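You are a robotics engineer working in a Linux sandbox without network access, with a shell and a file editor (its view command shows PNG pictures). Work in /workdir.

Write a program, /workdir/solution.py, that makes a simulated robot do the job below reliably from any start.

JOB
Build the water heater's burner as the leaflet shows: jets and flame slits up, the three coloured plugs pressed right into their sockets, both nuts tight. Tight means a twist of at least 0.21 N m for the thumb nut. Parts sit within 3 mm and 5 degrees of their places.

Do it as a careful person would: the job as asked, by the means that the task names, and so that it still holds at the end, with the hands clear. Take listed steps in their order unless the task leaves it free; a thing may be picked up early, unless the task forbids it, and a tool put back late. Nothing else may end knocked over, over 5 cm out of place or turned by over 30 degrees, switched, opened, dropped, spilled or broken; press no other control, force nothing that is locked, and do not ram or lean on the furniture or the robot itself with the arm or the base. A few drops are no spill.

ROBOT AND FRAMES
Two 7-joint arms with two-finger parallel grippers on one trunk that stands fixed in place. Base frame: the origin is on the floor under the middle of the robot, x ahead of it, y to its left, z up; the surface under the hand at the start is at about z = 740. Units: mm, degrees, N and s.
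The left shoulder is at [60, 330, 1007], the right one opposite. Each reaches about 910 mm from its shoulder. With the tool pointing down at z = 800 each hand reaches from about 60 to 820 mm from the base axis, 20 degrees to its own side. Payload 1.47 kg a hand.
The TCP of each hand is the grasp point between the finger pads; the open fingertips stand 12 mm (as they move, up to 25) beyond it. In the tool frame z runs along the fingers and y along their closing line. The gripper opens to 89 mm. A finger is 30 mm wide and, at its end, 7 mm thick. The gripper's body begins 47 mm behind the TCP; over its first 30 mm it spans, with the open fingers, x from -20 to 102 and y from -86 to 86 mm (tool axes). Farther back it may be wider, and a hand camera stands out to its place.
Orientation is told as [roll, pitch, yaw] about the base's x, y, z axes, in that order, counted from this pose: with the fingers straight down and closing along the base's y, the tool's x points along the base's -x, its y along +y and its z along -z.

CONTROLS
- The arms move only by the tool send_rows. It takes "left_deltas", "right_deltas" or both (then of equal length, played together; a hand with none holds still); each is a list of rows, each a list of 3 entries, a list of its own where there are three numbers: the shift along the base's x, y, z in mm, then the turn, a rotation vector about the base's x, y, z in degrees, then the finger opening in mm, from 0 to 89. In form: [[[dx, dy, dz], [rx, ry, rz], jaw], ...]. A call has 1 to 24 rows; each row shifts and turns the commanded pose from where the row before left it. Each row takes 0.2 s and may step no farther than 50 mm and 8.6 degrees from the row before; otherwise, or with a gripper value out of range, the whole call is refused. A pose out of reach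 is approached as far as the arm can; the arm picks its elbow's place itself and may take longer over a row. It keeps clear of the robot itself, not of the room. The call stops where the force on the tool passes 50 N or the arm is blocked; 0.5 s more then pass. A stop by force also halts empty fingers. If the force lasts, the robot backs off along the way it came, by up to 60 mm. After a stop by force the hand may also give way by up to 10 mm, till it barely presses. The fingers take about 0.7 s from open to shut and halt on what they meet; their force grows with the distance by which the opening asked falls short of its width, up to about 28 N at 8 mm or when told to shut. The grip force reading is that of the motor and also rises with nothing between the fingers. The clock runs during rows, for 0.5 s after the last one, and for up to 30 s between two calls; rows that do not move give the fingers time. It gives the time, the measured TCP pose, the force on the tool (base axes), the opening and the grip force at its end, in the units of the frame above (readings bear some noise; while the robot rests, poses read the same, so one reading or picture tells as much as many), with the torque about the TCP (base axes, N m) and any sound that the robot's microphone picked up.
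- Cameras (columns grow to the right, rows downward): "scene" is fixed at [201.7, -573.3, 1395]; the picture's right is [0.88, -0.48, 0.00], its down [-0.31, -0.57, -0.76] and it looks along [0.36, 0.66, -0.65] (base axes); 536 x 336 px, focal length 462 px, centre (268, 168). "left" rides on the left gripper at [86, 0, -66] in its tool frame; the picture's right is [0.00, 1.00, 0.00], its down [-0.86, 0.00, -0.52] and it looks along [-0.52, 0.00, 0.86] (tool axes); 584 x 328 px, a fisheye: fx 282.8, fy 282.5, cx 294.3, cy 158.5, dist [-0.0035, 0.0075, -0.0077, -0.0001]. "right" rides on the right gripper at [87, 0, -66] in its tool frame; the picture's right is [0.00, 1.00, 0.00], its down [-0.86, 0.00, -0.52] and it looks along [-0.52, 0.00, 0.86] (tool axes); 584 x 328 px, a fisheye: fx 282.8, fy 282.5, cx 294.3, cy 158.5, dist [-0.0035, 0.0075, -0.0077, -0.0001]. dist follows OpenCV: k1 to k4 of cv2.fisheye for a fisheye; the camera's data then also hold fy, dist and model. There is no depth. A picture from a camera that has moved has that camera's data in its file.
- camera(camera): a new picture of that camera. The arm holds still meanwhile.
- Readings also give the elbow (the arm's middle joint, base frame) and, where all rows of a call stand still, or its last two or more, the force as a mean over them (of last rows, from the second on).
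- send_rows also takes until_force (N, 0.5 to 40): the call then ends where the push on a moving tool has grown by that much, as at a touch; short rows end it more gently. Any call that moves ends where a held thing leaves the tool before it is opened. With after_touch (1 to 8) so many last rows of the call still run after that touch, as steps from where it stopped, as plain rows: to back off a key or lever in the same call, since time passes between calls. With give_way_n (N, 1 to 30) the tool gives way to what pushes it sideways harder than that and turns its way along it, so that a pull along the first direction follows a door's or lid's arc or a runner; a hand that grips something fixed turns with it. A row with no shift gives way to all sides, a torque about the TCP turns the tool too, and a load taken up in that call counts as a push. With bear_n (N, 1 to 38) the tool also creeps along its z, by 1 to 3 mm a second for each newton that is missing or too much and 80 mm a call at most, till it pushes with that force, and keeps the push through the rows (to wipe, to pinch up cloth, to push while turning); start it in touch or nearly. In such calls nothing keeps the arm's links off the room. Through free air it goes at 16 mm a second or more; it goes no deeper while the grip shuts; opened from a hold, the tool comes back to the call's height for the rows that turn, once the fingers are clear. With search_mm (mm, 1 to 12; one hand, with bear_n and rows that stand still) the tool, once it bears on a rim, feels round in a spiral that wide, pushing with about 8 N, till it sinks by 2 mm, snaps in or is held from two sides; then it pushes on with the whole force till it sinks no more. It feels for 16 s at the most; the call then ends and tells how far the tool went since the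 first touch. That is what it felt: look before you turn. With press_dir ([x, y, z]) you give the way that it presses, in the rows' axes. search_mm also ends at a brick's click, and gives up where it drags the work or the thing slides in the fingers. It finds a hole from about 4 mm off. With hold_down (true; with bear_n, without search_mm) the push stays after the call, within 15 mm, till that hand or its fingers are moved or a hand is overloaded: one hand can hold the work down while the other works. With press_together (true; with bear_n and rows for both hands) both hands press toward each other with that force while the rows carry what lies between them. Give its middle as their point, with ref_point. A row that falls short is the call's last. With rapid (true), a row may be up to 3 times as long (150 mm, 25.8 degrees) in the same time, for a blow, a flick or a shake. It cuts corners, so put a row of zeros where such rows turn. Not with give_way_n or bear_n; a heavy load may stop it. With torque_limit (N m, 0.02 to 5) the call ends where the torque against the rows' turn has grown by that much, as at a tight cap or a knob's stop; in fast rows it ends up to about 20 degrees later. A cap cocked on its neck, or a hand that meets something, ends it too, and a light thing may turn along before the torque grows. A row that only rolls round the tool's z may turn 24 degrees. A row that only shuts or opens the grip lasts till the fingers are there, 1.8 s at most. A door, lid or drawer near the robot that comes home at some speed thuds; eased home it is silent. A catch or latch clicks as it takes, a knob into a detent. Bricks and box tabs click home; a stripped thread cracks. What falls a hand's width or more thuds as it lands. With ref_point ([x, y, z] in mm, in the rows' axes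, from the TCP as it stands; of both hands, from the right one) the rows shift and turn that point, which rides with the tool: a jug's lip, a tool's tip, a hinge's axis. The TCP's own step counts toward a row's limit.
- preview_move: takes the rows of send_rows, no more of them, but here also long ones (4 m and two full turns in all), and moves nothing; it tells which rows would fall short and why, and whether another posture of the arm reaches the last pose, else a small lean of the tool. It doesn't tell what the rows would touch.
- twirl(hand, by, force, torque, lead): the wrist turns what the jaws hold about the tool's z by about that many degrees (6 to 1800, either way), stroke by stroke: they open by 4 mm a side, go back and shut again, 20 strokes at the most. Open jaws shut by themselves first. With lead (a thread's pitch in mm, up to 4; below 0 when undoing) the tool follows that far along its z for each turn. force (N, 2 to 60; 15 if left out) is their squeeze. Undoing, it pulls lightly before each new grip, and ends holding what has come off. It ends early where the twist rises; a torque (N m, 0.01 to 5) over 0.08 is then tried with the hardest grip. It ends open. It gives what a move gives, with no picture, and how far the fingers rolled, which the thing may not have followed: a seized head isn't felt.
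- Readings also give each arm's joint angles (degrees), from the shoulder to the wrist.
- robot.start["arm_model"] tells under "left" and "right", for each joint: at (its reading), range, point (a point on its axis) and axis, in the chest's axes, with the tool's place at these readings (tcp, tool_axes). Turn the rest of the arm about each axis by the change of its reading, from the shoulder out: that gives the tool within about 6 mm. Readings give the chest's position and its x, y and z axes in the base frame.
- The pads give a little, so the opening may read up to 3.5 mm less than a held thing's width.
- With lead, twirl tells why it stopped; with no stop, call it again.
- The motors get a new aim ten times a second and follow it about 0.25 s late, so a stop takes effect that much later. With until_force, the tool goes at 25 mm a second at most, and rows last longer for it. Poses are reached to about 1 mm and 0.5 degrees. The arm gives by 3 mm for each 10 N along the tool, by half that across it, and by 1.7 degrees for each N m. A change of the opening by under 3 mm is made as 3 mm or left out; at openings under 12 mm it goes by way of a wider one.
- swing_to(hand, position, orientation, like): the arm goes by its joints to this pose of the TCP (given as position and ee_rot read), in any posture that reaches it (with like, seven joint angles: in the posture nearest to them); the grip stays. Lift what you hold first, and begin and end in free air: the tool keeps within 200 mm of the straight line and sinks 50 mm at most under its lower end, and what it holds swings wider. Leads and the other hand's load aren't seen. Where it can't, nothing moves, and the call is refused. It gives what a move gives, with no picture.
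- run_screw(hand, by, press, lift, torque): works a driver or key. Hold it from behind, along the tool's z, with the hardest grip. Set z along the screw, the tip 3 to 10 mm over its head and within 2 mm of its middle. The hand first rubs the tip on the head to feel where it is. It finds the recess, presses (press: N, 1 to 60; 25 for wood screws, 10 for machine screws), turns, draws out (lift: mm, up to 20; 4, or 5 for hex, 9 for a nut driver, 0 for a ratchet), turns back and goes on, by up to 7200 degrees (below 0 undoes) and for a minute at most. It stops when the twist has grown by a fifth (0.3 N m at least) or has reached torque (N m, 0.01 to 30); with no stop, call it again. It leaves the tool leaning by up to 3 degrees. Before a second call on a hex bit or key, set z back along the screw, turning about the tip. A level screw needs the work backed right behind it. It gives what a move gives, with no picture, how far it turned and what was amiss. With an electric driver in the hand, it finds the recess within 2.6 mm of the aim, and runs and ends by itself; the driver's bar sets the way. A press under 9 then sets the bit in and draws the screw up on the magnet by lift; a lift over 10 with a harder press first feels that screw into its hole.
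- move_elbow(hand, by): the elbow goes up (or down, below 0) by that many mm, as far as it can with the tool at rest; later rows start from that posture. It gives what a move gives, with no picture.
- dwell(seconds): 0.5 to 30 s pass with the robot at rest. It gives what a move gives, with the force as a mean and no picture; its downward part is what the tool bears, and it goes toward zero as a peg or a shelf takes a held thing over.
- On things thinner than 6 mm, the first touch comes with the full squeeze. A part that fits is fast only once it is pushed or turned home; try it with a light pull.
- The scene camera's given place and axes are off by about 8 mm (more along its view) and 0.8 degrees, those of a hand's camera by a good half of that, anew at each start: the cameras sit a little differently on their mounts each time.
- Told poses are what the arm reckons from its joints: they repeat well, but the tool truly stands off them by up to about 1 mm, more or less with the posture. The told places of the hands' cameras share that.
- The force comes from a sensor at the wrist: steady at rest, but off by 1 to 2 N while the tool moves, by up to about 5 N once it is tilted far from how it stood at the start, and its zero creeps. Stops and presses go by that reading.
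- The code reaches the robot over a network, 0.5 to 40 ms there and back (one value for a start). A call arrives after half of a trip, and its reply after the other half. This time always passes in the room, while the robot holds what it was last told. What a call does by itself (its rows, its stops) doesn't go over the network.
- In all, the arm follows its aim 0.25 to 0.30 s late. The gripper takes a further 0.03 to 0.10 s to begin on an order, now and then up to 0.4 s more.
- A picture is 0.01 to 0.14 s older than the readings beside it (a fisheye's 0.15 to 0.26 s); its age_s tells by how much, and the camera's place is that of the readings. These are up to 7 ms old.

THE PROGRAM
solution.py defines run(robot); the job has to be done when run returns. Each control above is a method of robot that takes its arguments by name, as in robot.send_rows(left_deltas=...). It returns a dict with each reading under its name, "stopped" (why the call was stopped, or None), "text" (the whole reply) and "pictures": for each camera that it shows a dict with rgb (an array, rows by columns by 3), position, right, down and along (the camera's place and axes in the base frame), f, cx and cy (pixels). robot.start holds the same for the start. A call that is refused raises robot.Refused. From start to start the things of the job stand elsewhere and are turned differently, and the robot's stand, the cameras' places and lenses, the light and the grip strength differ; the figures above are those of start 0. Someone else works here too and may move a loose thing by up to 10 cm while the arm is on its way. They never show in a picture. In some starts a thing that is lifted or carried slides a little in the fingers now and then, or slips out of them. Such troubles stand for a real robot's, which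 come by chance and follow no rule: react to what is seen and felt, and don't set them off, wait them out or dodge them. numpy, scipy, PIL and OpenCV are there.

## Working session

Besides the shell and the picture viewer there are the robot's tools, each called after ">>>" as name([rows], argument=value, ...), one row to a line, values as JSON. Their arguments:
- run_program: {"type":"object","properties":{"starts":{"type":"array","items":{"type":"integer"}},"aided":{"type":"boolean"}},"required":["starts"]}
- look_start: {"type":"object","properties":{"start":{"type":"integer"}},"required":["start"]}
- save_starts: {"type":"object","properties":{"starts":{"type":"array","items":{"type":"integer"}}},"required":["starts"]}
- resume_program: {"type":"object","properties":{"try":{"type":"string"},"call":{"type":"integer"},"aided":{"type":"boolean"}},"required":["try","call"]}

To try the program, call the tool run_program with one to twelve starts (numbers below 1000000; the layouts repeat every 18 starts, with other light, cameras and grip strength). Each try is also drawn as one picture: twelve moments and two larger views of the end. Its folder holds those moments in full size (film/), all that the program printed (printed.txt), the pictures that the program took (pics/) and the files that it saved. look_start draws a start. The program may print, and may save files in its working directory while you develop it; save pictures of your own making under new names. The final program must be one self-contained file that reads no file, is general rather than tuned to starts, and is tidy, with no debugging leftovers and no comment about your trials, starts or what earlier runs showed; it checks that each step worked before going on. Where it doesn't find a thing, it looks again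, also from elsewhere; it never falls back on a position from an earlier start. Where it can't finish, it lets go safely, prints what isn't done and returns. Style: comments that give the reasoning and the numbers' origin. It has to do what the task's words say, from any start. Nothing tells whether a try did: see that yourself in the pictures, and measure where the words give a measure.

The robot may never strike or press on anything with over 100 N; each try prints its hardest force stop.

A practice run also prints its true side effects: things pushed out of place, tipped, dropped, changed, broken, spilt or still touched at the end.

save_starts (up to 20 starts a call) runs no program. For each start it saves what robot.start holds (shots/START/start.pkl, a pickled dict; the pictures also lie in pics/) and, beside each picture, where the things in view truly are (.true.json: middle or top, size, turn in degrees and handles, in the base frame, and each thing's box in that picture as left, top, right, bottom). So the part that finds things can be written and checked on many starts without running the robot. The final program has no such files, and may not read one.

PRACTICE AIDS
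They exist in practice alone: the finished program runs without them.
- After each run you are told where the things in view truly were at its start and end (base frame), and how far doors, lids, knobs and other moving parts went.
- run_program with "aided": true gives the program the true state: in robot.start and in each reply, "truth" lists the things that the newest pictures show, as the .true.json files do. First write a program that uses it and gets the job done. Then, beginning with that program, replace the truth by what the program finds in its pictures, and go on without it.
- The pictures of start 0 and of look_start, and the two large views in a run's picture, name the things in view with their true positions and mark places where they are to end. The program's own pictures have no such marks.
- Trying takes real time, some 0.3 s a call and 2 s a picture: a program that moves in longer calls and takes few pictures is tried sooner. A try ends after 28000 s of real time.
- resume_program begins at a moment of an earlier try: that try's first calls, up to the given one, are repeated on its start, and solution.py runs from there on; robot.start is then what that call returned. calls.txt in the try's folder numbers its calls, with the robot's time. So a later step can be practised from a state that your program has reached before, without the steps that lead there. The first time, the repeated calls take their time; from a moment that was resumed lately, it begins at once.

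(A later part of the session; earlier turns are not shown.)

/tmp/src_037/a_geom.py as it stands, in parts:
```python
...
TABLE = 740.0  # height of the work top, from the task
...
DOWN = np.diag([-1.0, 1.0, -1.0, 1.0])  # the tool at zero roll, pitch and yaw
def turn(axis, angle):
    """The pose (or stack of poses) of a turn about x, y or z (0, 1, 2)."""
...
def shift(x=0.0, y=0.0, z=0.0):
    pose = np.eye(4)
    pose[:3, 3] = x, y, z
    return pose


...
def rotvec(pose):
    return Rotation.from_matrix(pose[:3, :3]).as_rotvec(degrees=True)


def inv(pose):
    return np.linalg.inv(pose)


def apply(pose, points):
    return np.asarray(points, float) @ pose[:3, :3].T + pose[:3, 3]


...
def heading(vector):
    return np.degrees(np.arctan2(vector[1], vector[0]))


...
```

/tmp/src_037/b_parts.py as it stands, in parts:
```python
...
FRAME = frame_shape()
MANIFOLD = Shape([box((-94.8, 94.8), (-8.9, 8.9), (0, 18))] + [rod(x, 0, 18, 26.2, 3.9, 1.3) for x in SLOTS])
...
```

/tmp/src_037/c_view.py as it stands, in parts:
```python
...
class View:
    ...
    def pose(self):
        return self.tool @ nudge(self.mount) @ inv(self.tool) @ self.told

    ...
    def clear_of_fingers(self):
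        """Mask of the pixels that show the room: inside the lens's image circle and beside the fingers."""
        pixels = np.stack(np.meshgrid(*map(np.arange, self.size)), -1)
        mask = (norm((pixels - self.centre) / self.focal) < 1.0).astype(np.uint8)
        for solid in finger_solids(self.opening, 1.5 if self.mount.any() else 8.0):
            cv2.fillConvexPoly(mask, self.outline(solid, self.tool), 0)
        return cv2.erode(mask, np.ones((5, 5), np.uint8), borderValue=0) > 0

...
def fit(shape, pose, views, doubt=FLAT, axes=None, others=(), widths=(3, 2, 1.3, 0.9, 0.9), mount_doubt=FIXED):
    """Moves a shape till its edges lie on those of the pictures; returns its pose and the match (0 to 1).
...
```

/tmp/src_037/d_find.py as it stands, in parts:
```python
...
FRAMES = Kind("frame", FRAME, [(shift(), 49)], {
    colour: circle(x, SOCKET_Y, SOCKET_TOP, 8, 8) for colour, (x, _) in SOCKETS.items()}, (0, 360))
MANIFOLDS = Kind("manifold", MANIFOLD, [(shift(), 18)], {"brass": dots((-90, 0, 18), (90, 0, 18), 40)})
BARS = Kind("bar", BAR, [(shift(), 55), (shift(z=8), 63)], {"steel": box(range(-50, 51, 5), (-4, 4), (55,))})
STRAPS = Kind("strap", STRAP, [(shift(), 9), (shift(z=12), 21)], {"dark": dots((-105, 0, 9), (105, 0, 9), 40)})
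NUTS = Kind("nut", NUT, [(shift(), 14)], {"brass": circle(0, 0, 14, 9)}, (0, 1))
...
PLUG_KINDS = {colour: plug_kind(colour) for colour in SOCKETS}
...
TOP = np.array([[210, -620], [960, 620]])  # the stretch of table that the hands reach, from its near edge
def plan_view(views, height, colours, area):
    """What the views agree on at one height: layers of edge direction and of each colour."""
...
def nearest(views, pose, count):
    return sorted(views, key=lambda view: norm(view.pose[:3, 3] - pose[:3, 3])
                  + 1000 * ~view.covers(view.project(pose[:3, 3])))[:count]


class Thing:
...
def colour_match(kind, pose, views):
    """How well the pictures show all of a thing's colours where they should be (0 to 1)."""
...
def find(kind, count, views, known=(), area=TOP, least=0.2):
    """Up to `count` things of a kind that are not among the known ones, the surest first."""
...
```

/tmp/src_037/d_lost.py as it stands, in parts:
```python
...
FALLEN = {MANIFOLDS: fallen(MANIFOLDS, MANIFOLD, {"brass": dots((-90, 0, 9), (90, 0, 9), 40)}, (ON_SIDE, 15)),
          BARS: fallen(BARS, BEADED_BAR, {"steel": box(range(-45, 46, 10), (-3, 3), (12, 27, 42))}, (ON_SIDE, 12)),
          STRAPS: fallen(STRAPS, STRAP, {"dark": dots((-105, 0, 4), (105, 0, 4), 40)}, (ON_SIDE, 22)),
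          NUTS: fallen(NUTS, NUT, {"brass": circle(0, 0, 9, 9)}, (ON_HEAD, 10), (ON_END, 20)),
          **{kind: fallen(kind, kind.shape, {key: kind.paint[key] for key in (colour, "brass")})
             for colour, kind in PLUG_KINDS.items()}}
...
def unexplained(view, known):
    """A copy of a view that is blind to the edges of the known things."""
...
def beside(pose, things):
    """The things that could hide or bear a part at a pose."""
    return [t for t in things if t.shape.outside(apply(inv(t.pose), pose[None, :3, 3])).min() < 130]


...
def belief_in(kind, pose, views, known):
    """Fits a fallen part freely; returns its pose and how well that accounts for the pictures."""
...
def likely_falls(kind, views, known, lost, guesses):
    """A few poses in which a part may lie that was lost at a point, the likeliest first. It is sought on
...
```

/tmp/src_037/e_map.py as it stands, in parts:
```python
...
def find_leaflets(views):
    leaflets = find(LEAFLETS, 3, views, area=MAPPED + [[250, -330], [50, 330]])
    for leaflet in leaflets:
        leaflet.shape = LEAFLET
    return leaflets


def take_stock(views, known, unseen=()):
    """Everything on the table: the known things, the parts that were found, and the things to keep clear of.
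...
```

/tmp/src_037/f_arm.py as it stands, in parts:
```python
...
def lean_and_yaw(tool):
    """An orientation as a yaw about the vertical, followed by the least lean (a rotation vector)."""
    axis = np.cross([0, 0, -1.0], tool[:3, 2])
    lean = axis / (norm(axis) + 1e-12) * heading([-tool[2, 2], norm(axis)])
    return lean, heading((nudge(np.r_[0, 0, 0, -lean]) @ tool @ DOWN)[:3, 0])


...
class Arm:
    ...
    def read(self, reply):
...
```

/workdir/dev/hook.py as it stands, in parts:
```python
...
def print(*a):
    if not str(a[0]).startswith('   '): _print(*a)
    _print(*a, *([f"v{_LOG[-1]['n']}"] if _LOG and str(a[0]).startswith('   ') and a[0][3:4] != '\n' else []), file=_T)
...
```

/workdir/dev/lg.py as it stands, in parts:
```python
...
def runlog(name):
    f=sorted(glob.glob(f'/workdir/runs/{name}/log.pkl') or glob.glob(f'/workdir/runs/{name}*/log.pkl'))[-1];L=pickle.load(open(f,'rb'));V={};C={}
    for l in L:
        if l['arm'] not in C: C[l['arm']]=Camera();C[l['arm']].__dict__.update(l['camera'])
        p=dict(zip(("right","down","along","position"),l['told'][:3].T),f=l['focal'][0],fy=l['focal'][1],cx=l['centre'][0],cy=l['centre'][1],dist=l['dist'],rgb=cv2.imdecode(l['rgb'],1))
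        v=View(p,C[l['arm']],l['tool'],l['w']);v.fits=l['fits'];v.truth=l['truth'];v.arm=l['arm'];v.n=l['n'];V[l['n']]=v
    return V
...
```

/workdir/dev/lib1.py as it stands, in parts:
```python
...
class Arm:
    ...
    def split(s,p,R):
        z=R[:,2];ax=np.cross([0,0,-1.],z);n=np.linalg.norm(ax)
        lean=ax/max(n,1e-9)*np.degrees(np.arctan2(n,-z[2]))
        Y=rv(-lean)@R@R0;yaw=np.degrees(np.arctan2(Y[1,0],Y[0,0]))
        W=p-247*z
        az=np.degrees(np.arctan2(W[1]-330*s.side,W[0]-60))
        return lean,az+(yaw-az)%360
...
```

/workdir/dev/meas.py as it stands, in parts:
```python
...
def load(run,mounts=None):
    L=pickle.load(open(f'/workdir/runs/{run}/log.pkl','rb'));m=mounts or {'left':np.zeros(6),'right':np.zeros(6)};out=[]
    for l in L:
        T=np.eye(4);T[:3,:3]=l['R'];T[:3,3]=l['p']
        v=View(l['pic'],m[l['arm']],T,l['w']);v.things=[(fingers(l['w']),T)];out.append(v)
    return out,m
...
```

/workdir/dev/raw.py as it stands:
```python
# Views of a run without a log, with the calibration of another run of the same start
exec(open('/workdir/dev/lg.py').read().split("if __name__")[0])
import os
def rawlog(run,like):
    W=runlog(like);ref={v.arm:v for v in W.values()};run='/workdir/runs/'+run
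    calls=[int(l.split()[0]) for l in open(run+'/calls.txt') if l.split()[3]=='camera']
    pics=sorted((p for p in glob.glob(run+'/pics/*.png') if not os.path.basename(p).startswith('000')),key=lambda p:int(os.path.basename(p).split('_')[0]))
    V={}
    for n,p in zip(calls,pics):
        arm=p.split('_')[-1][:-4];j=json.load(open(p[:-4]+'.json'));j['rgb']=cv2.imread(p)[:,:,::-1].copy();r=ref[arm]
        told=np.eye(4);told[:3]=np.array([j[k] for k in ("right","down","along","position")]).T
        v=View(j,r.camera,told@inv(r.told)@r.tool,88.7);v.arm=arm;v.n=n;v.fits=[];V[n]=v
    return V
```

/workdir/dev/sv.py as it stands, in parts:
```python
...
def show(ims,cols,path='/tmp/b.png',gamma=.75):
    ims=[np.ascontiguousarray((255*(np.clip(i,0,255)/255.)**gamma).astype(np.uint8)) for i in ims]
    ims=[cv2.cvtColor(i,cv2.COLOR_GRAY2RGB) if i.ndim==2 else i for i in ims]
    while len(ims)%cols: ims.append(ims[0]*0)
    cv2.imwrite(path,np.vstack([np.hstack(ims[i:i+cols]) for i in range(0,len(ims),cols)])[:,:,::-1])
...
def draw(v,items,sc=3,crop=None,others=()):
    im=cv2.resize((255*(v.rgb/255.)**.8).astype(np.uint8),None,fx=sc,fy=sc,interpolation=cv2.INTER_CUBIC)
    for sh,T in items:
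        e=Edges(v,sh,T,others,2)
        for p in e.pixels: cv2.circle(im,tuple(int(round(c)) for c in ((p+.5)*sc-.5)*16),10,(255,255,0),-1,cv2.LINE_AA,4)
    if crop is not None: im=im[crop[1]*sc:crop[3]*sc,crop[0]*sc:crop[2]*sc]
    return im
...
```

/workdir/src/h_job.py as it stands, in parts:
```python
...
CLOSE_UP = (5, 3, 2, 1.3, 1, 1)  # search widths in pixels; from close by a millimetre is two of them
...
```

```bash
cd /workdir && cat > dev/gaps.py <<'E'
# long stretches of calls without a picture
import sys,glob,os,json,numpy as np
for run in sys.argv[1:]:
    L=[l.split() for l in open(run+'/calls.txt')]
    calls=[(int(l[0]),float(l[1])) for l in L if l[3]=='camera']
    pics=sorted((p for p in glob.glob(run+'/pics/*.json') if not os.path.basename(p).startswith('000')),key=lambda p:int(os.path.basename(p).split('_')[0]))
    z=[json.load(open(p))['position'] for p in pics]
    print(run)
    for i in range(1,len(calls)):
        far=abs(z[i][2]-1150)<3 and abs(z[i-1][2]-1150)>=3
        if calls[i][0]-calls[i-1][0]>32 or far: print('  ',calls[i-1],'->',calls[i],os.path.basename(pics[i-1])[:-5],np.round(z[i-1]),'SURVEY' if far else '')
E
python3 dev/gaps.py runs/043_start30{16,17,18,20,22,24}; grep -h "seek" runs/0[2-4]*/trace.txt | wc -l; for f in runs/0[2-4]*/trace.txt; do awk -v f=$f '/^bar [0-9]$/{b=1} /^(clamp|thumb|jet|white|blue|red)[a-z 0-9]*$/{b=0} b&&/   seek/{print substr(f,6,14),$0}' $f; done | cut -c1-110 | tail -40
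```

```text
runs/043_start3016
   (122, 212.8) -> (126, 237.2) 146_right [621.   4. 931.] SURVEY
   (258, 443.8) -> (263, 456.7) 292_left [405. -96. 891.] SURVEY
   (431, 730.2) -> (464, 779.0) 474_left [ 461. -190.  829.] 
runs/043_start3017
   (92, 170.6) -> (98, 183.7) 113_right [635.  98. 911.] SURVEY
   (236, 422.5) -> (269, 477.1) 269_left [ 264. -101.  830.] 
   (295, 516.2) -> (303, 534.3) 332_right [ 658. -122.  928.] SURVEY
runs/043_start3018
   (98, 190.2) -> (107, 208.5) 120_left [682. -22. 909.] SURVEY
   (267, 528.6) -> (518, 847.0) 305_left [574.  -2. 900.] 
   (518, 847.0) -> (528, 863.5) 565_left [391. 203. 926.] SURVEY
   (602, 1012.0) -> (612, 1031.9) 652_right [393. 228. 910.] SURVEY
   (761, 1298.3) -> (831, 1390.9) 815_right [411. 192. 830.] 
   (848, 1413.9) -> (915, 1508.7) 904_right [367.  75. 810.] 
   (956, 1571.5) -> (1002, 1634.0) 1014_left [ 448. -113.  830.] 
runs/043_start3020
   (46, 56.8) -> (49, 59.4) 055_right [ 580.  -51. 1146.] SURVEY
   (55, 64.3) -> (58, 66.7) 065_right [ 760. -390. 1147.] SURVEY
   (108, 199.4) -> (334, 495.4) 130_right [ 572. -120.  861.] 
   (334, 495.4) -> (343, 512.0) 373_right [419. -81. 885.] SURVEY
   (374, 543.1) -> (377, 545.5) 415_right [ 350. -282. 1146.] SURVEY
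   (471, 746.0) -> (515, 824.2) 516_right [384.  51. 810.] 
   (533, 853.7) -> (583, 931.4) 581_left [367. -73. 810.] 
runs/043_start3022
   (167, 302.1) -> (287, 455.0) 197_right [411.  92. 830.] 
   (305, 482.9) -> (608, 870.0) 343_right [380.  17. 831.] SURVEY
   (698, 1044.9) -> (731, 1092.1) 751_right [ 455. -171.  832.] 
   (749, 1119.5) -> (811, 1205.8) 803_right [388. -22. 831.] 
runs/043_start3024
   (144, 255.3) -> (181, 315.6) 171_right [437. 122. 832.] 
   (190, 326.2) -> (198, 340.8) 221_right [ 387. -180.  928.] SURVEY
   (295, 528.0) -> (304, 546.1) 333_left [ 396. -211.  927.] SURVEY
   (394, 720.6) -> (447, 795.1) 436_left [595. 145. 830.] 
   (688, 1142.9) -> (706, 1171.4) 739_right [460.  78. 935.] SURVEY
   (806, 1374.1) -> (816, 1391.2) 860_left [560. 250. 931.] SURVEY
   (897, 1548.0) -> (901, 1557.0) 953_left [339. 290. 965.] SURVEY
   (961, 1652.6) -> (965, 1679.3) 1019_left [396. 410. 982.] SURVEY
   (1024, 1778.6) -> (1028, 1787.9) 1083_left [317. 349. 950.] SURVEY
   (1097, 1905.7) -> (1101, 1931.9) 1157_left [237. 691. 942.] SURVEY
   (1186, 2098.5) -> (1190, 2105.3) 1248_left [296. 487. 916.] SURVEY
   (1249, 2197.9) -> (1253, 2207.4) 1312_left [309. 342. 930.] SURVEY
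224
029_start7/tra    seek [566.5 340.7 744.6] [566.7 340.7 745.1] 90 0.51 v281
034_start112/t    seek [ 581.8 -439.6  785.2] [ 581.8 -439.5  788.5] 0 0.24 v547
034_start112/t    seek [ 581.9 -439.6  774.8] [ 582.5 -439.1  775.3] 0 0.26 v561
034_start112/t    seek [ 248.  -465.1  768.9] [ 245.7 -461.3  771. ] 7 0.17 v566
034_start112/t    seek [ 248.9 -490.6  772.5] [ 247.2 -490.1  765.8] 13 0.16 v577
034_start114/t    seek [ 482.  -111.2  774.5] [ 482.  -112.3  774.8] 3 0.27 v389
034_start114/t    seek [ 488.  -141.5  830.5] [ 486.3 -143.4  829.6] 2 0.23 v404
034_start114/t    seek [ 468.2 -145.   828.1] [ 468.6 -145.   829.5] 2 0.23 v419
034_start114/t    seek [ 480.3 -173.3  836.9] [ 483.4 -171.9  828.1] 15 0.17 v434
034_start114/t    seek [523.1 224.6 773.6] [523.9 221.3 775.2] 0 0.17 v624
034_start114/t    seek [519.7 247.4 827.9] [519.5 247.4 828.1] 15 0.15 v639
034_start114/t    seek [578.8  89.9 828.7] [577.1  89.9 827.1] 3 0.23 v654
034_start114/t    seek [591.7  90.1 828.9] [590.4  90.  827.3] 3 0.25 v669
034_start114/t    seek [523.4 222.1 774.7] [524.  221.9 775.3] 2 0.22 v740
034_start114/t    seek [576.7  98.1 856.6] [576.2  97.9 855.9] 3 0.23 v755
034_start114/t    seek [522.9 251.2 831.1] [520.  253.5 829.9] 1 0.2 v770
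034_start114/t    seek [521.4 266.4 798.3] [517.4 267.3 791.6] 6 0.14 v785
034_start114/t    seek [521.2 287.6 773.1] [521.6 287.8 775.2] 1 0.17 v922
034_start114/t    seek [533.2 257.2 833.1] [531.6 257.  833.8] 4 0.18 v937
034_start114/t    seek [513.1 255.9 829.8] [512.6 253.5 828.1] 2 0.15 v952
034_start114/t    seek [515.1 226.5 833.8] [514.1 226.3 832.1] 9 0.15 v967
034_start114/t    seek [520.3 283.4 774.6] [520.2 284.1 774.5] 11 0.16 v1054
034_start114/t    seek [521.7 250.4 816.5] [521.3 249.7 813.6] 106 0.12 v1069
034_start114/t    seek [535.4 262.5 832.7] [528.9 262.7 834.2] 13 0.12 v1084
034_start114/t    seek [519.2 255.  832.4] [515.3 252.4 832.5] 3 0.16 v1099
034_start114/t    seek [519.8 293.  772.7] [521.4 287.5 775.3] 1 0.12 v1170
034_start114/t    seek [510.8 221.3 830. ] [506.6 220.5 830.1] 2 0.19 v1185
034_start114/t    seek [522.9 221.4 830.8] [524.  221.1 830.2] 2 0.21 v1200
034_start114/t    seek [519.7 233.5 810.4] [521.  233.1 810. ] 94 0.17 v1215
034_start114/t    seek [526.1 257.4 832.8] [526.  256.6 833. ] 2 0.19 v1286
034_start114/t    seek [520.9 287.5 773.6] [521.7 287.6 775.3] 1 0.17 v1301
034_start114/t    seek [513.2 255.7 830.1] [511.7 252.6 831.7] 2 0.18 v1316
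034_start114/t    seek [517.7 254.3 813.7] [516.8 253.9 811.8] 90 0.16 v1331
034_start114/t    seek [523.  224.5 773.6] [524.7 225.  773.3] 7 0.17 v1402
034_start114/t    seek [519.2 246.9 832.3] [519.5 247.1 831.5] 12 0.17 v1417
034_start114/t    seek [522.8 257.7 816. ] [522.6 257.6 816.5] 13 0.12 v1432
034_start114/t    seek [522.2 230.9 793.4] [522.3 230.  794.3] 92 0.14 v1447
036_start2017/    seek [ 633.6 -226.2  775.8] [ 633.4 -224.4  774.9] 1 0.46 v499
036_start2019/    seek [ 531.1 -151.7  775.1] [ 531.1 -151.6  775.2] 0 0.54 v439
042_start2030/    seek [ 530.5 -262.9  775.4] [ 530.6 -263.6  775.8] 0 0.51 v492
```

```bash
cd /workdir && cat > /tmp/t2.py <<'E'
exec(open('/workdir/dev/raw.py').read())
ims=[]
for s,n in ((3020,108),(3018,267)):
    V=rawlog(f'043_start{s}',f'044_start{s}');ks=[k for k in sorted(V) if k<=n][-4:]+[k for k in sorted(V) if k>n][:0]
    print(ks,[(V[k].tool[:3,3],lean_and_yaw(V[k].tool)) for k in ks])
    ims+=[cv2.resize(V[k].rgb,None,fx=1.2,fy=1.2,interpolation=cv2.INTER_CUBIC) for k in (ks[0],ks[1],ks[3])]
show([ims[i] for i in (0,3,1,4,2,5)],2)
E
export OPENBLAS_NUM_THREADS=1; python3 /tmp/t2.py
```

```text
[93, 99, 104, 108] [(array([670.31, -67.55, 821.51]), (array([-0.17,  0.14,  0.  ]), np.float64(-94.25856987392933))), (array([671.7 , -68.35, 820.39]), (array([-0.12, -0.27, -0.  ]), np.float64(-93.75658933041115))), (array([572.76, -36.23, 902.47]), (array([-0.05, -0.17, -0.  ]), np.float64(89.48531647471566))), (array([571.59, -35.67, 797.34]), (array([-0.54,  0.63,  0.  ]), np.float64(90.06788489483662)))]
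[253, 259, 263, 267] [(array([382.9 , 180.79, 874.13]), (array([-0.16, 59.91,  0.  ]), np.float64(-179.83404855265636))), (array([387.5 , 191.86, 873.07]), (array([-0.04, 59.65,  0.  ]), np.float64(-179.73191303706574))), (array([573.89,  40.57, 907.98]), (array([-30.25,  -0.48,  -0.  ]), np.float64(90.40077809808444))), (array([573.71,  40.12, 800.  ]), (array([-29.82,  -0.19,  -0.  ]), np.float64(90.49347494048419)))]
```

View /tmp/b.png

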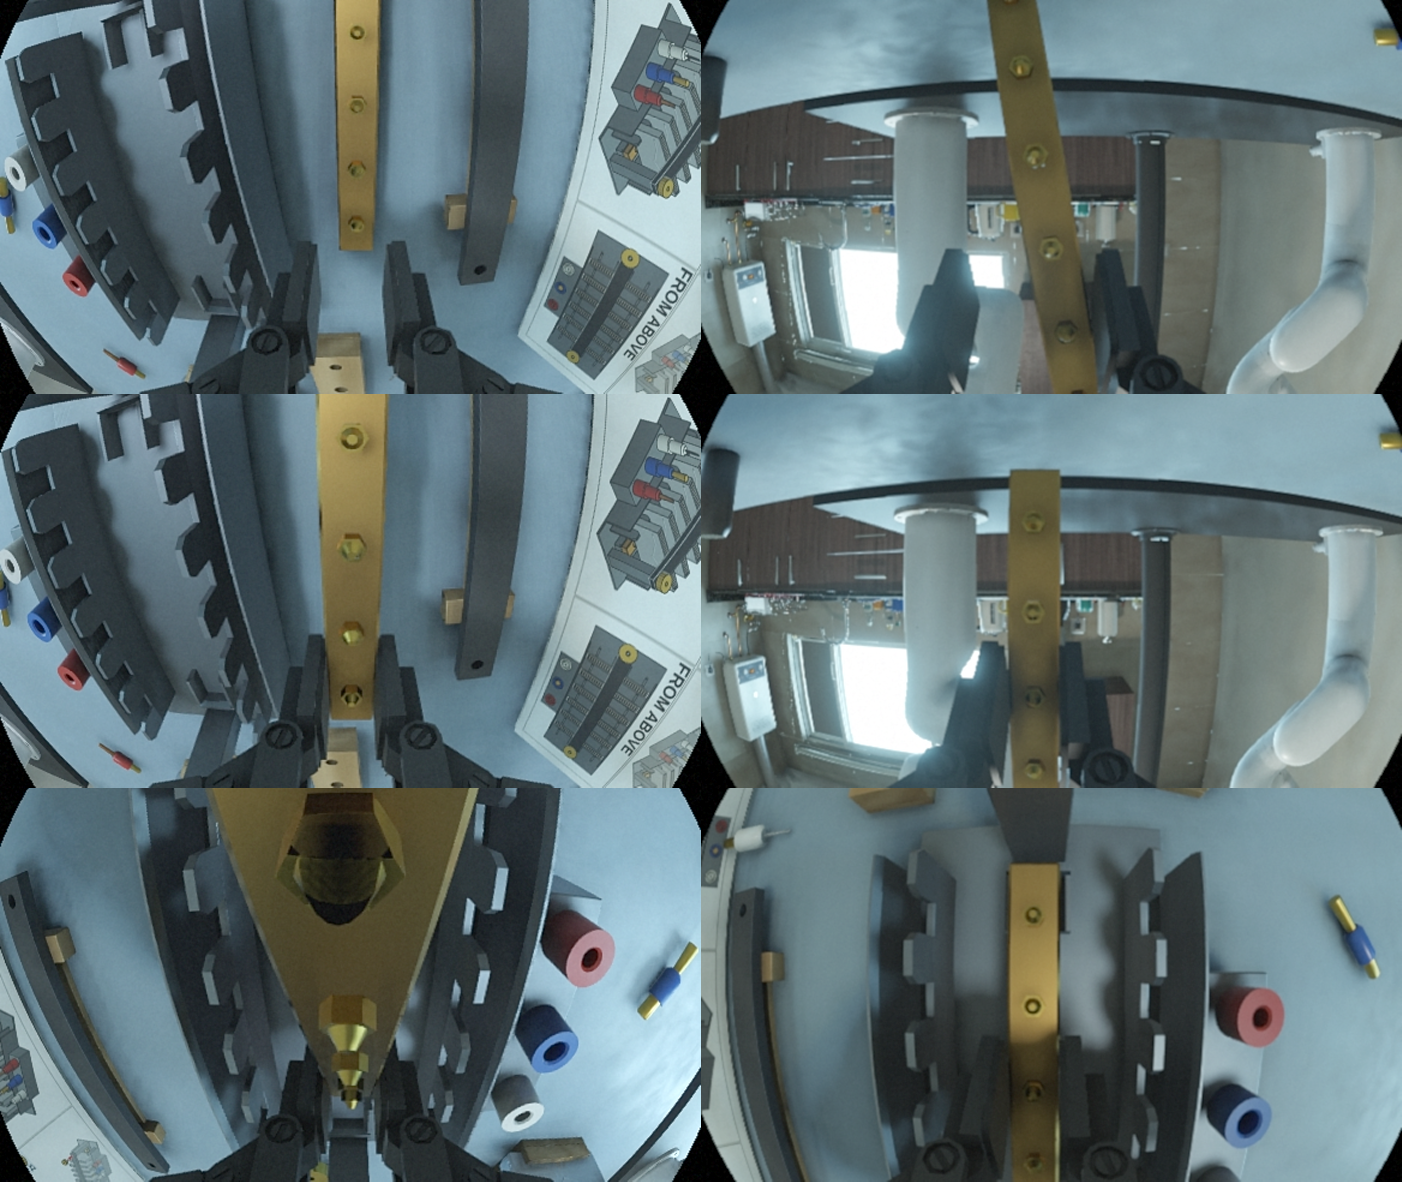

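```bash
cd /workdir && cat > /tmp/t3.py <<'E'
exec(open('/workdir/dev/raw.py').read())
ims=[]
for s,ks in ((3020,(99,104,108)),(3018,(259,263,267))):
    V=rawlog(f'043_start{s}',f'044_start{s}')
    for k in ks:
        v=V[k];v.opening=18;v.free=v.clear_of_fingers();R=[]
        pads=shift(*apply(v.tool,[0,0,15]))@turn(2,heading(v.tool[:3,1])-90);pads=pads@turn(0,np.degrees(np.arcsin(v.tool[2,1])))
        for pitch in range(-60,61,10):
          for x in range(-60,61,6):
            p=v.tool@shift(0,0,15)@turn(1,pitch)@DOWN@shift(x,0,-9)
            p,m=fit(MANIFOLD,p,[v],(4,.3,4,.2,5,.3),pads,widths=(6,4,3,2,1.3,1))
            R.append((m*colour_match(MANIFOLDS,p,[v])**.3,m,p))
        R.sort(key=lambda r:-r[0])
        for _,m,p in R[:1]:
            print(s,k,round(m,2),'in tool',(inv(v.tool)@p)[:3,3],rotvec(inv(v.tool)@p@DOWN),'world',p[:3,3],'tilt',np.degrees(np.arcsin(p[2,0])).round(1),'yaw',heading(p[:,0]).round(1))
        ims.append(draw(v,[(MANIFOLD,R[0][2])],1))
        if k in(104,108,263,267):
            F=shift({3020:573,3018:573}[s],{3020:-50,3018:50}[s],740)@turn(2,-90)
            F,m=fit(FRAME,F,[v],(2,2,1.5,.3,.3,1),others=[Thing(MANIFOLD,R[0][2])],widths=CLOSE_UP);print('   frame',F[:3,3],heading(F[:,0]).round(1),round(m,2))
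show([ims[i] for i in (0,3,1,4,2,5)],2)
E
export OPENBLAS_NUM_THREADS=1; python3 /tmp/t3.py; sed -n 93,112p runs/043_start3020/calls.txt | tr '\n' ';'
```

```text
3020 99 0.6 in tool [42.63 -0.15 31.51] [-0.01  0.69 -0.02] world [674.5  -25.87 788.81] tilt -0.6 yaw -93.7
3020 104 0.37 in tool [-33.57   0.26  49.33] [ 0.01 33.42 -0.19] world [572.95  -2.71 853.11] tilt -33.5 yaw 89.6
   frame [572.99 -50.8  739.73] -89.9 0.66
3020 108 0.45 in tool [-34.26   0.03  64.68] [ 0.   47.22  0.01] world [570.81  -2.01 732.34] tilt -47.8 yaw 90.7
   frame [573.19 -50.67 739.74] -90.0 0.64
3018 259 0.41 in tool [-21.32   0.76  12.09] [ -0.07 -42.2    0.36] world [366.3  191.   885.36] tilt 78.2 yaw 0.9
3018 263 0.38 in tool [-23.12   0.31   5.81] [ -0.01 -50.81   0.19] world [573.51  57.61 891.31] tilt 20.6 yaw 90.4
   frame [572.9   50.88 740.47] -90.0 0.6
3018 267 0.45 in tool [-20.86   0.09  10.04] [ -0.05 -42.73   0.27] world [573.49  53.22 780.91] tilt 12.9 yaw 90.2
   frame [572.5   50.62 740.57] -89.9 0.65
93 174.5 s camera;94 176.1 s send_rows;95 178.7 s send_rows;96 180.1 s send_rows;97 182.8 s send_rows;98 183.6 s send_rows;99 183.7 s camera;100 184.9 s send_rows;101 190.4 s send_rows;102 191.6 s send_rows;103 192.3 s send_rows;104 192.4 s camera;105 193.6 s send_rows;106 198.6 s send_rows;107 199.4 s send_rows;108 199.4 s camera;109 200.7 s send_rows;110 201.7 s send_rows;111 203.1 s send_rows;112 204.3 s send_rows;
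```

View /tmp/b.png

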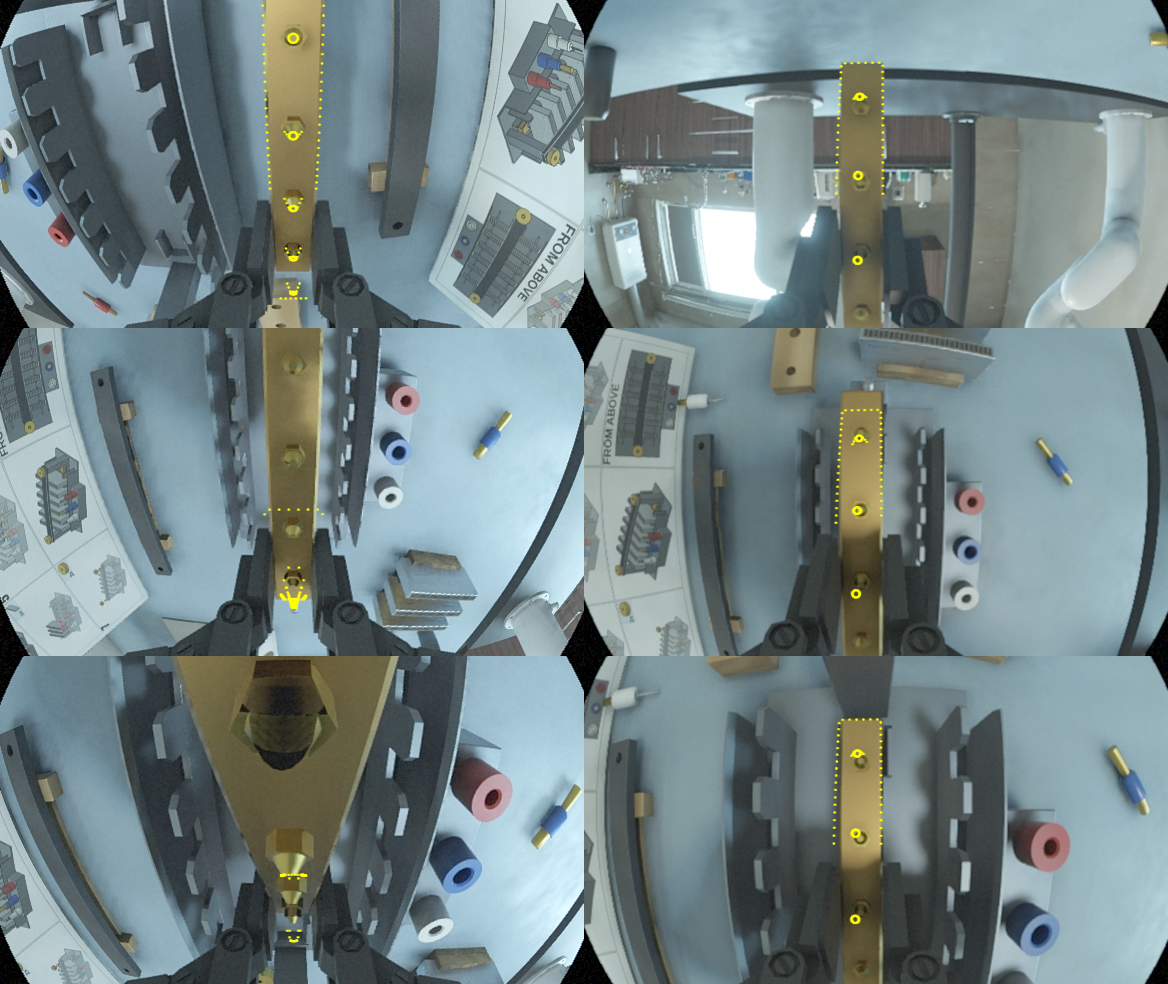

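```bash
cd /workdir && cat > /tmp/t4.py <<'E'
exec(open('/workdir/dev/raw.py').read())
V=rawlog('043_start3020','044_start3020');print([k for k in sorted(V) if 60<k<110])
ks=[k for k in sorted(V) if k<=93][-2:];vs=[V[k] for k in ks]
for v in vs: v.opening=41;v.free=v.clear_of_fingers()
P=shift(673,-49,740)@turn(2,-94)
far=[V[k] for k in sorted(V)][:18]
print('survey',[ (t.pose[:3,3],heading(t.pose[:,0])) for t in find(MANIFOLDS,1,far)])
for x in range(-36,37,6):
    p,m=fit(MANIFOLD,P@shift(x),vs,(3,3,.7,0,0,4),widths=(4,2,1.3,1));print(x,p[:3,3],round(m,2))
v=V[104];v.opening=18;v.free=v.clear_of_fingers();ims=[draw(u,[(MANIFOLD,P)],1) for u in vs]
held=inv(V[99].tool@shift(z=50))@P
for k in (99,104):
    v=V[k];v.opening=18;v.free=v.clear_of_fingers();ims.append(draw(v,[(MANIFOLD,v.tool@held)],1));print(k,(v.tool@held)[:3,3])
show(ims,2)
E
export OPENBLAS_NUM_THREADS=1; python3 /tmp/t4.py
```

```text
[61, 67, 70, 73, 78, 81, 84, 90, 93, 99, 104, 108]
survey [(array([672.22, -50.68, 740.  ]), np.float64(85.76997537132348))]
-36 [675.86 -13.78 737.86] 0.44
-30 [675.38 -20.45 737.65] 0.46
-24 [675.1  -24.21 737.66] 0.45
-18 [674.85 -27.84 737.64] 0.45
-12 [673.97 -39.68 737.73] 0.4
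-6 [673.67 -43.81 737.73] 0.41
0 [673.17 -50.51 737.58] 0.43
6 [672.9  -54.21 737.68] 0.42
12 [672.69 -57.71 737.6 ] 0.43
18 [671.91 -67.86 737.89] 0.35
24 [671.42 -73.95 738.  ] 0.35
30 [671.04 -79.18 737.82] 0.36
36 [670.65 -83.78 737.95] 0.35
99 [672.76 -48.9  790.  ]
104 [573.04 -55.8  872.13]
```

View /tmp/b.png

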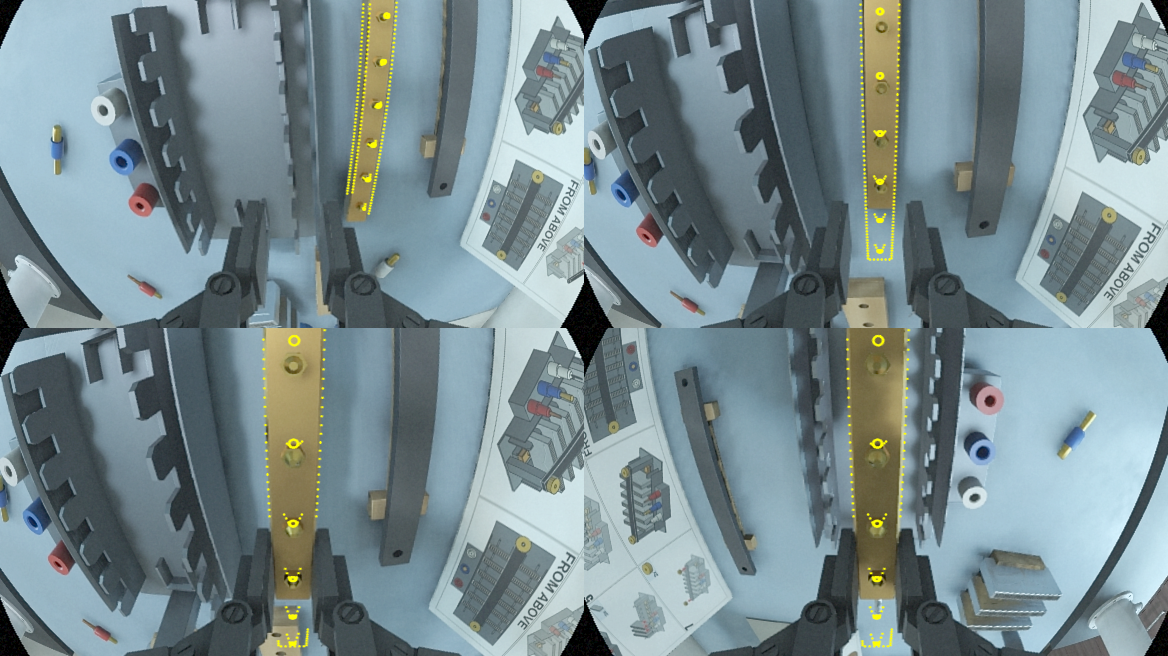

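```bash
cd /workdir && cat > /tmp/t5.py <<'E'
exec(open('/workdir/dev/raw.py').read())
V=rawlog('043_start3022','044_start3022');ims=[]
for n in (167,305):
    ks=[k for k in sorted(V) if k<=n][-4:]
    print(ks,[(V[k].tool[:3,3],lean_and_yaw(V[k].tool)) for k in ks])
    ims+=[cv2.resize(V[k].rgb[60:300,150:440],None,fx=1.6,fy=1.6,interpolation=cv2.INTER_CUBIC) for k in (ks[0],ks[1],ks[3])]
show(ims,3)
E
export OPENBLAS_NUM_THREADS=1; python3 /tmp/t5.py; sed -n 305,608p runs/043_start3022/calls.txt | awk '{printf "%s:%.1f ", $1, $2-p; p=$2}' | cut -c1-2600
```

```text
[153, 159, 163, 167] [(array([363.49,  55.8 , 818.32]), (array([43.32, 25.03,  0.  ]), np.float64(-59.931682986390406))), (array([360.95,  53.84, 818.71]), (array([42.9 , 25.87,  0.  ]), np.float64(-58.89900381619789))), (array([479.06,   8.11, 908.04]), (array([-30.57, -26.  ,  -0.  ]), np.float64(-49.85674830610496))), (array([481.13,   8.46, 835.31]), (array([-31.  , -25.05,  -0.  ]), np.float64(-50.13374000854154)))]
[290, 296, 301, 305] [(array([ 398.49, -267.32,  817.63]), (array([-49.61,   5.62,   0.  ]), np.float64(83.6865400358867))), (array([ 398.28, -266.71,  818.14]), (array([-49.6 ,   5.59,   0.  ]), np.float64(83.60164061651501))), (array([473.63, -36.03, 907.39]), (array([-19.92, -34.81,  -0.  ]), np.float64(-30.440014729290755))), (array([474.77, -37.67, 836.86]), (array([-20.64, -34.37,  -0.  ]), np.float64(-30.08812490435503)))]
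305:482.9 306:1.2 307:0.8 308:1.2 309:1.1 310:1.1 311:1.2 312:1.1 313:1.8 314:1.1 315:0.8 316:1.1 317:1.2 318:1.1 319:1.2 320:1.1 321:1.8 322:1.1 323:0.8 324:1.1 325:1.1 326:1.2 327:1.1 328:1.2 329:1.8 330:1.1 331:0.8 332:1.1 333:1.7 334:1.1 335:0.8 336:1.1 337:1.2 338:1.7 339:1.2 340:0.7 341:1.2 342:1.1 343:1.1 344:1.2 345:1.6 346:1.2 347:0.7 348:1.2 349:1.1 350:1.2 351:1.7 352:1.2 353:0.7 354:1.2 355:1.1 356:1.1 357:1.7 358:1.2 359:0.7 360:1.2 361:1.9 362:1.1 363:0.7 364:1.2 365:1.1 366:1.2 367:1.1 368:1.2 369:1.7 370:1.2 371:0.7 372:1.2 373:1.1 374:1.1 375:1.2 376:1.1 377:1.8 378:1.2 379:0.7 380:1.2 381:1.7 382:1.1 383:0.8 384:1.1 385:1.2 386:1.7 387:1.1 388:0.8 389:1.2 390:1.1 391:1.1 392:1.2 393:1.1 394:1.8 395:1.2 396:0.7 397:1.1 398:1.2 399:1.1 400:1.2 401:1.1 402:1.9 403:1.2 404:0.7 405:1.2 406:1.1 407:1.1 408:1.2 409:1.1 410:1.9 411:1.1 412:0.7 413:1.2 414:1.1 415:2.0 416:1.1 417:0.8 418:1.1 419:1.2 420:1.8 421:1.2 422:0.7 423:1.2 424:1.1 425:1.2 426:1.1 427:1.1 428:1.9 429:1.2 430:0.7 431:1.2 432:1.1 433:1.1 434:1.2 435:1.1 436:2.0 437:1.1 438:0.8 439:1.1 440:1.2 441:1.9 442:1.2 443:0.7 444:1.1 445:1.2 446:2.0 447:1.2 448:0.7 449:1.2 450:1.1 451:1.9 452:1.1 453:0.8 454:1.1 455:1.2 456:1.8 457:1.2 458:0.7 459:1.2 460:1.1 461:1.2 462:1.1 463:1.1 464:2.0 465:1.2 466:0.7 467:1.2 468:2.0 469:1.1 470:0.8 471:1.1 472:1.1 473:1.9 474:1.2 475:0.7 476:1.1 477:2.0 478:1.2 479:0.7 480:1.1 481:2.9 482:1.2 483:1.3 484:1.4 485:1.3 486:1.4 487:1.3 488:1.3 489:1.4 490:1.3 491:1.4 492:1.3 493:1.4 494:1.3 495:1.4 496:1.3 497:1.3 498:1.4 499:1.3 500:1.4 501:1.3 502:1.4 503:1.3 504:1.4 505:1.3 506:1.6 507:1.3 508:1.4 509:1.3 510:1.3 511:1.4 512:1.3 513:1.4 514:1.3 515:1.4 516:1.3 517:1.4 518:0.7 519:1.3 520:1.4 521:1.3 522:1.4 523:1.3 524:1.4 525:1.3 526:1.3 527:1.4 528:1.3 529:1.4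 530:1.3 531:1.4 532:1.3 533:1.4 534:1.3 535:1.3 536:1.4 537:1.3 538:1.4 539:1.3 540:1.4 541:1.3 542:1.4 543:1.3 544:1.3 545:1.4 546:1.3 547:1.3 548:1.4 549:1.3 550:1.4 551:1.3 552:1.4 553:1.3 554:1.3 555:1.4 556:1.3 557:1.4 558:1.3 559:1.2 560:1.3 561:1.4 562:1.3 563:1.4 564:1.3 565:1.3 566:1.4 567:1.3 568:1.4 569:1.3 570:1.4 571:1.3 572:1.3 573:1.4 574:1.3 575:1.4 576:1.3 577:1.4 578:1.3 579:1.4 580:1.3 581:1.3 582:1.4 583:1.3 584:1.4 585:1.3 586:1.4 587:1.3 588:1.4 589:1.9 590:1.4 591:1.3 592:1.3 593:1.4 594:1.3 595:1.4 596:1.3 597:1.4 598:1.3 599:1.4 600:0.9 601:1.4 602:1.1 603:2.7 604:5.4 605:2.3 606:3.0 607:0.7 608:0.0 
```

View /tmp/b.png

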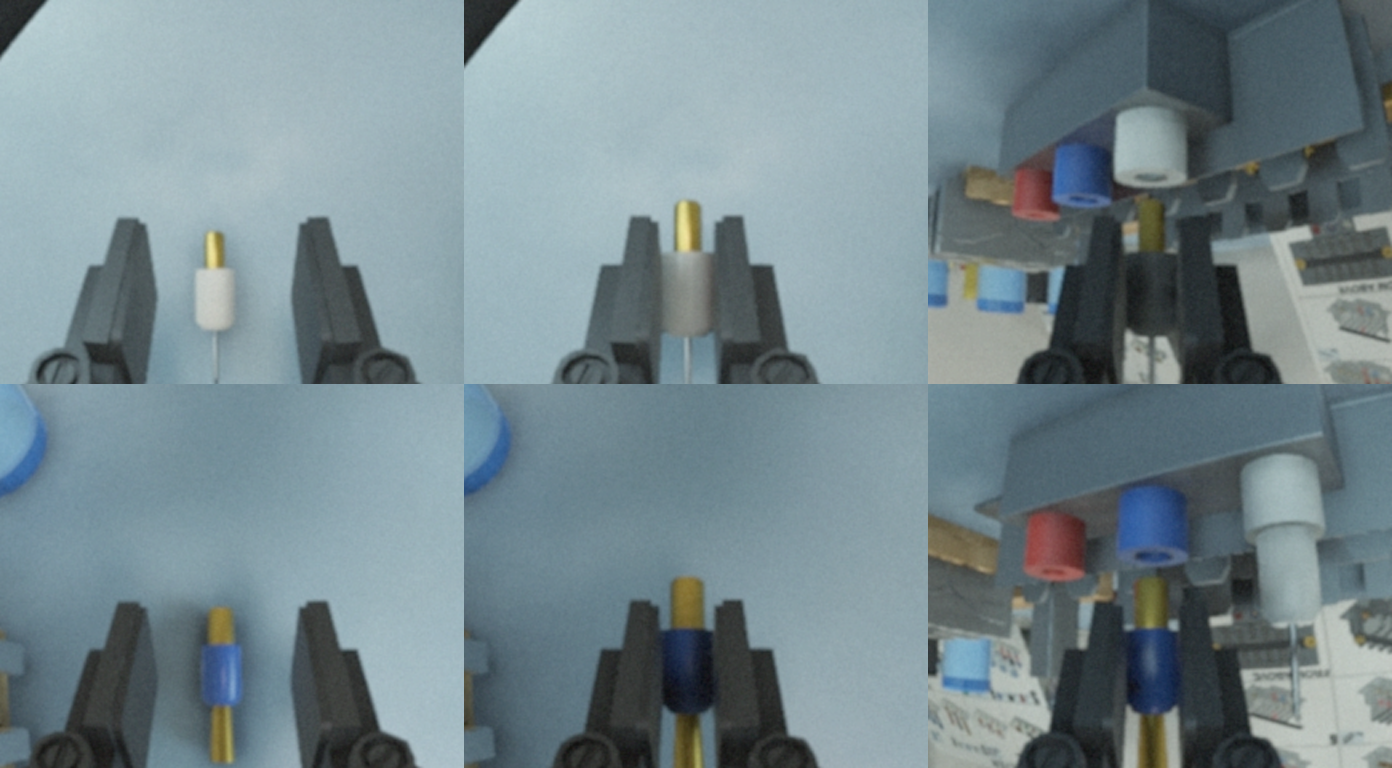

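```bash
cd /workdir && cat > dev/t_alike.py <<'E'
exec(open('/workdir/dev/lg.py').read().split("if __name__")[0])
from multiprocessing import Pool
def one(f):
    run=f.split('/')[-2];V=runlog(run);views=[V[n] for n in sorted(V)][:18]
    F=[p for n in sorted(V)[:24] for who,nm,p0,p,m in V[n].fits if nm=='frame'][-1];F=shift(*F[:2,3],TABLE)@turn(2,heading(F[:,0]))
    things=take_stock(views,[*find_leaflets(views),Thing(FRAME,F,FRAMES)]);known=[t for t in things if t.kind];out=[]
    L=plan_view(views,TABLE,['table'],TOP)[...,2];prof=L.mean(1)
    out.append(f"{run} edge profile "+' '.join(f'{x:.2f}' for x in prof[:60:4]))
    for k in (BARS,STRAPS,MANIFOLDS,NUTS,PLUG_KINDS['white']):
        kind=FALLEN[k];r=[]
        for p in likely_falls(kind,views,known,np.array([450,0,780.]),[]):
            b=belief_in(kind,p,[unexplained(v,known) for v in nearest(views,p,6)],beside(p,known))[1]
            if b>.15: r.append(f"{apply(p,k.shape.middle).round().astype(int).tolist()} {b:.2f}")
        if r: out.append(f"   {k.name}: "+'; '.join(r))
    return out
fs=sorted(sum([glob.glob(f'/workdir/runs/{a}*/log.pkl') for a in sys.argv[1:]],[]))
with Pool(4) as P:
    for o in P.imap(one,fs): print('\n'.join(o),flush=True)
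E
export OPENBLAS_NUM_THREADS=1; nproc; time timeout 560 python3 dev/t_alike.py 044 042_start300 042_start3010
```

```text
2
real	9m20.034s
user	0m1.653s
sys	0m0.179s
```

```bash
cd /workdir && pkill -f t_alike; sleep 1; ps aux --sort=-%cpu | head -5 | cut -c1-160; free -m | head -2; cat > /tmp/t6.py <<'E'
import re
s=open('/workdir/dev/t_alike.py').read().split('fs=sorted')[0]
exec(s)
t=time.time();print('\n'.join(one('/workdir/runs/044_start3024/log.pkl')));print(time.time()-t)
E
export OPENBLAS_NUM_THREADS=1; timeout 500 python3 /tmp/t6.py
```

```text
USER       PID %CPU %MEM    VSZ   RSS TTY      STAT START   TIME COMMAND
root     10390  0.7  0.0      0     0 ?        I    06:23   1:23 [kdamond.0]
root         1  0.5  0.3  67448 14372 ?        S<Ll Dec25   5:20 /process_api --firecracker-init --addr 0.0.0.0:2024 --max-ws-buffer-size 32768 --block-local-co
root     11832  0.0  0.0      0     0 ?        I    08:26   0:01 [kworker/0:0-events]
               total        used        free      shared  buff/cache   available
Mem:            3984         398        3360          13         488        3585
044_start3024 edge profile 0.02 0.02 0.02 0.02 0.03 0.72 0.78 0.78 0.77 0.78 0.79 0.79 0.79 0.80 0.80
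   bar: [254, 98, 776] 0.19; [251, 125, 768] 0.17; [581, -208, 833] 0.20; [252, 140, 771] 0.20
   strap: [493, 27, 749] 0.22
   manifold: [610, 534, 755] 0.20; [577, 534, 757] 0.20
   nut: [667, 13, 781] 0.17; [668, 0, 776] 0.15
263.40171480178833
```

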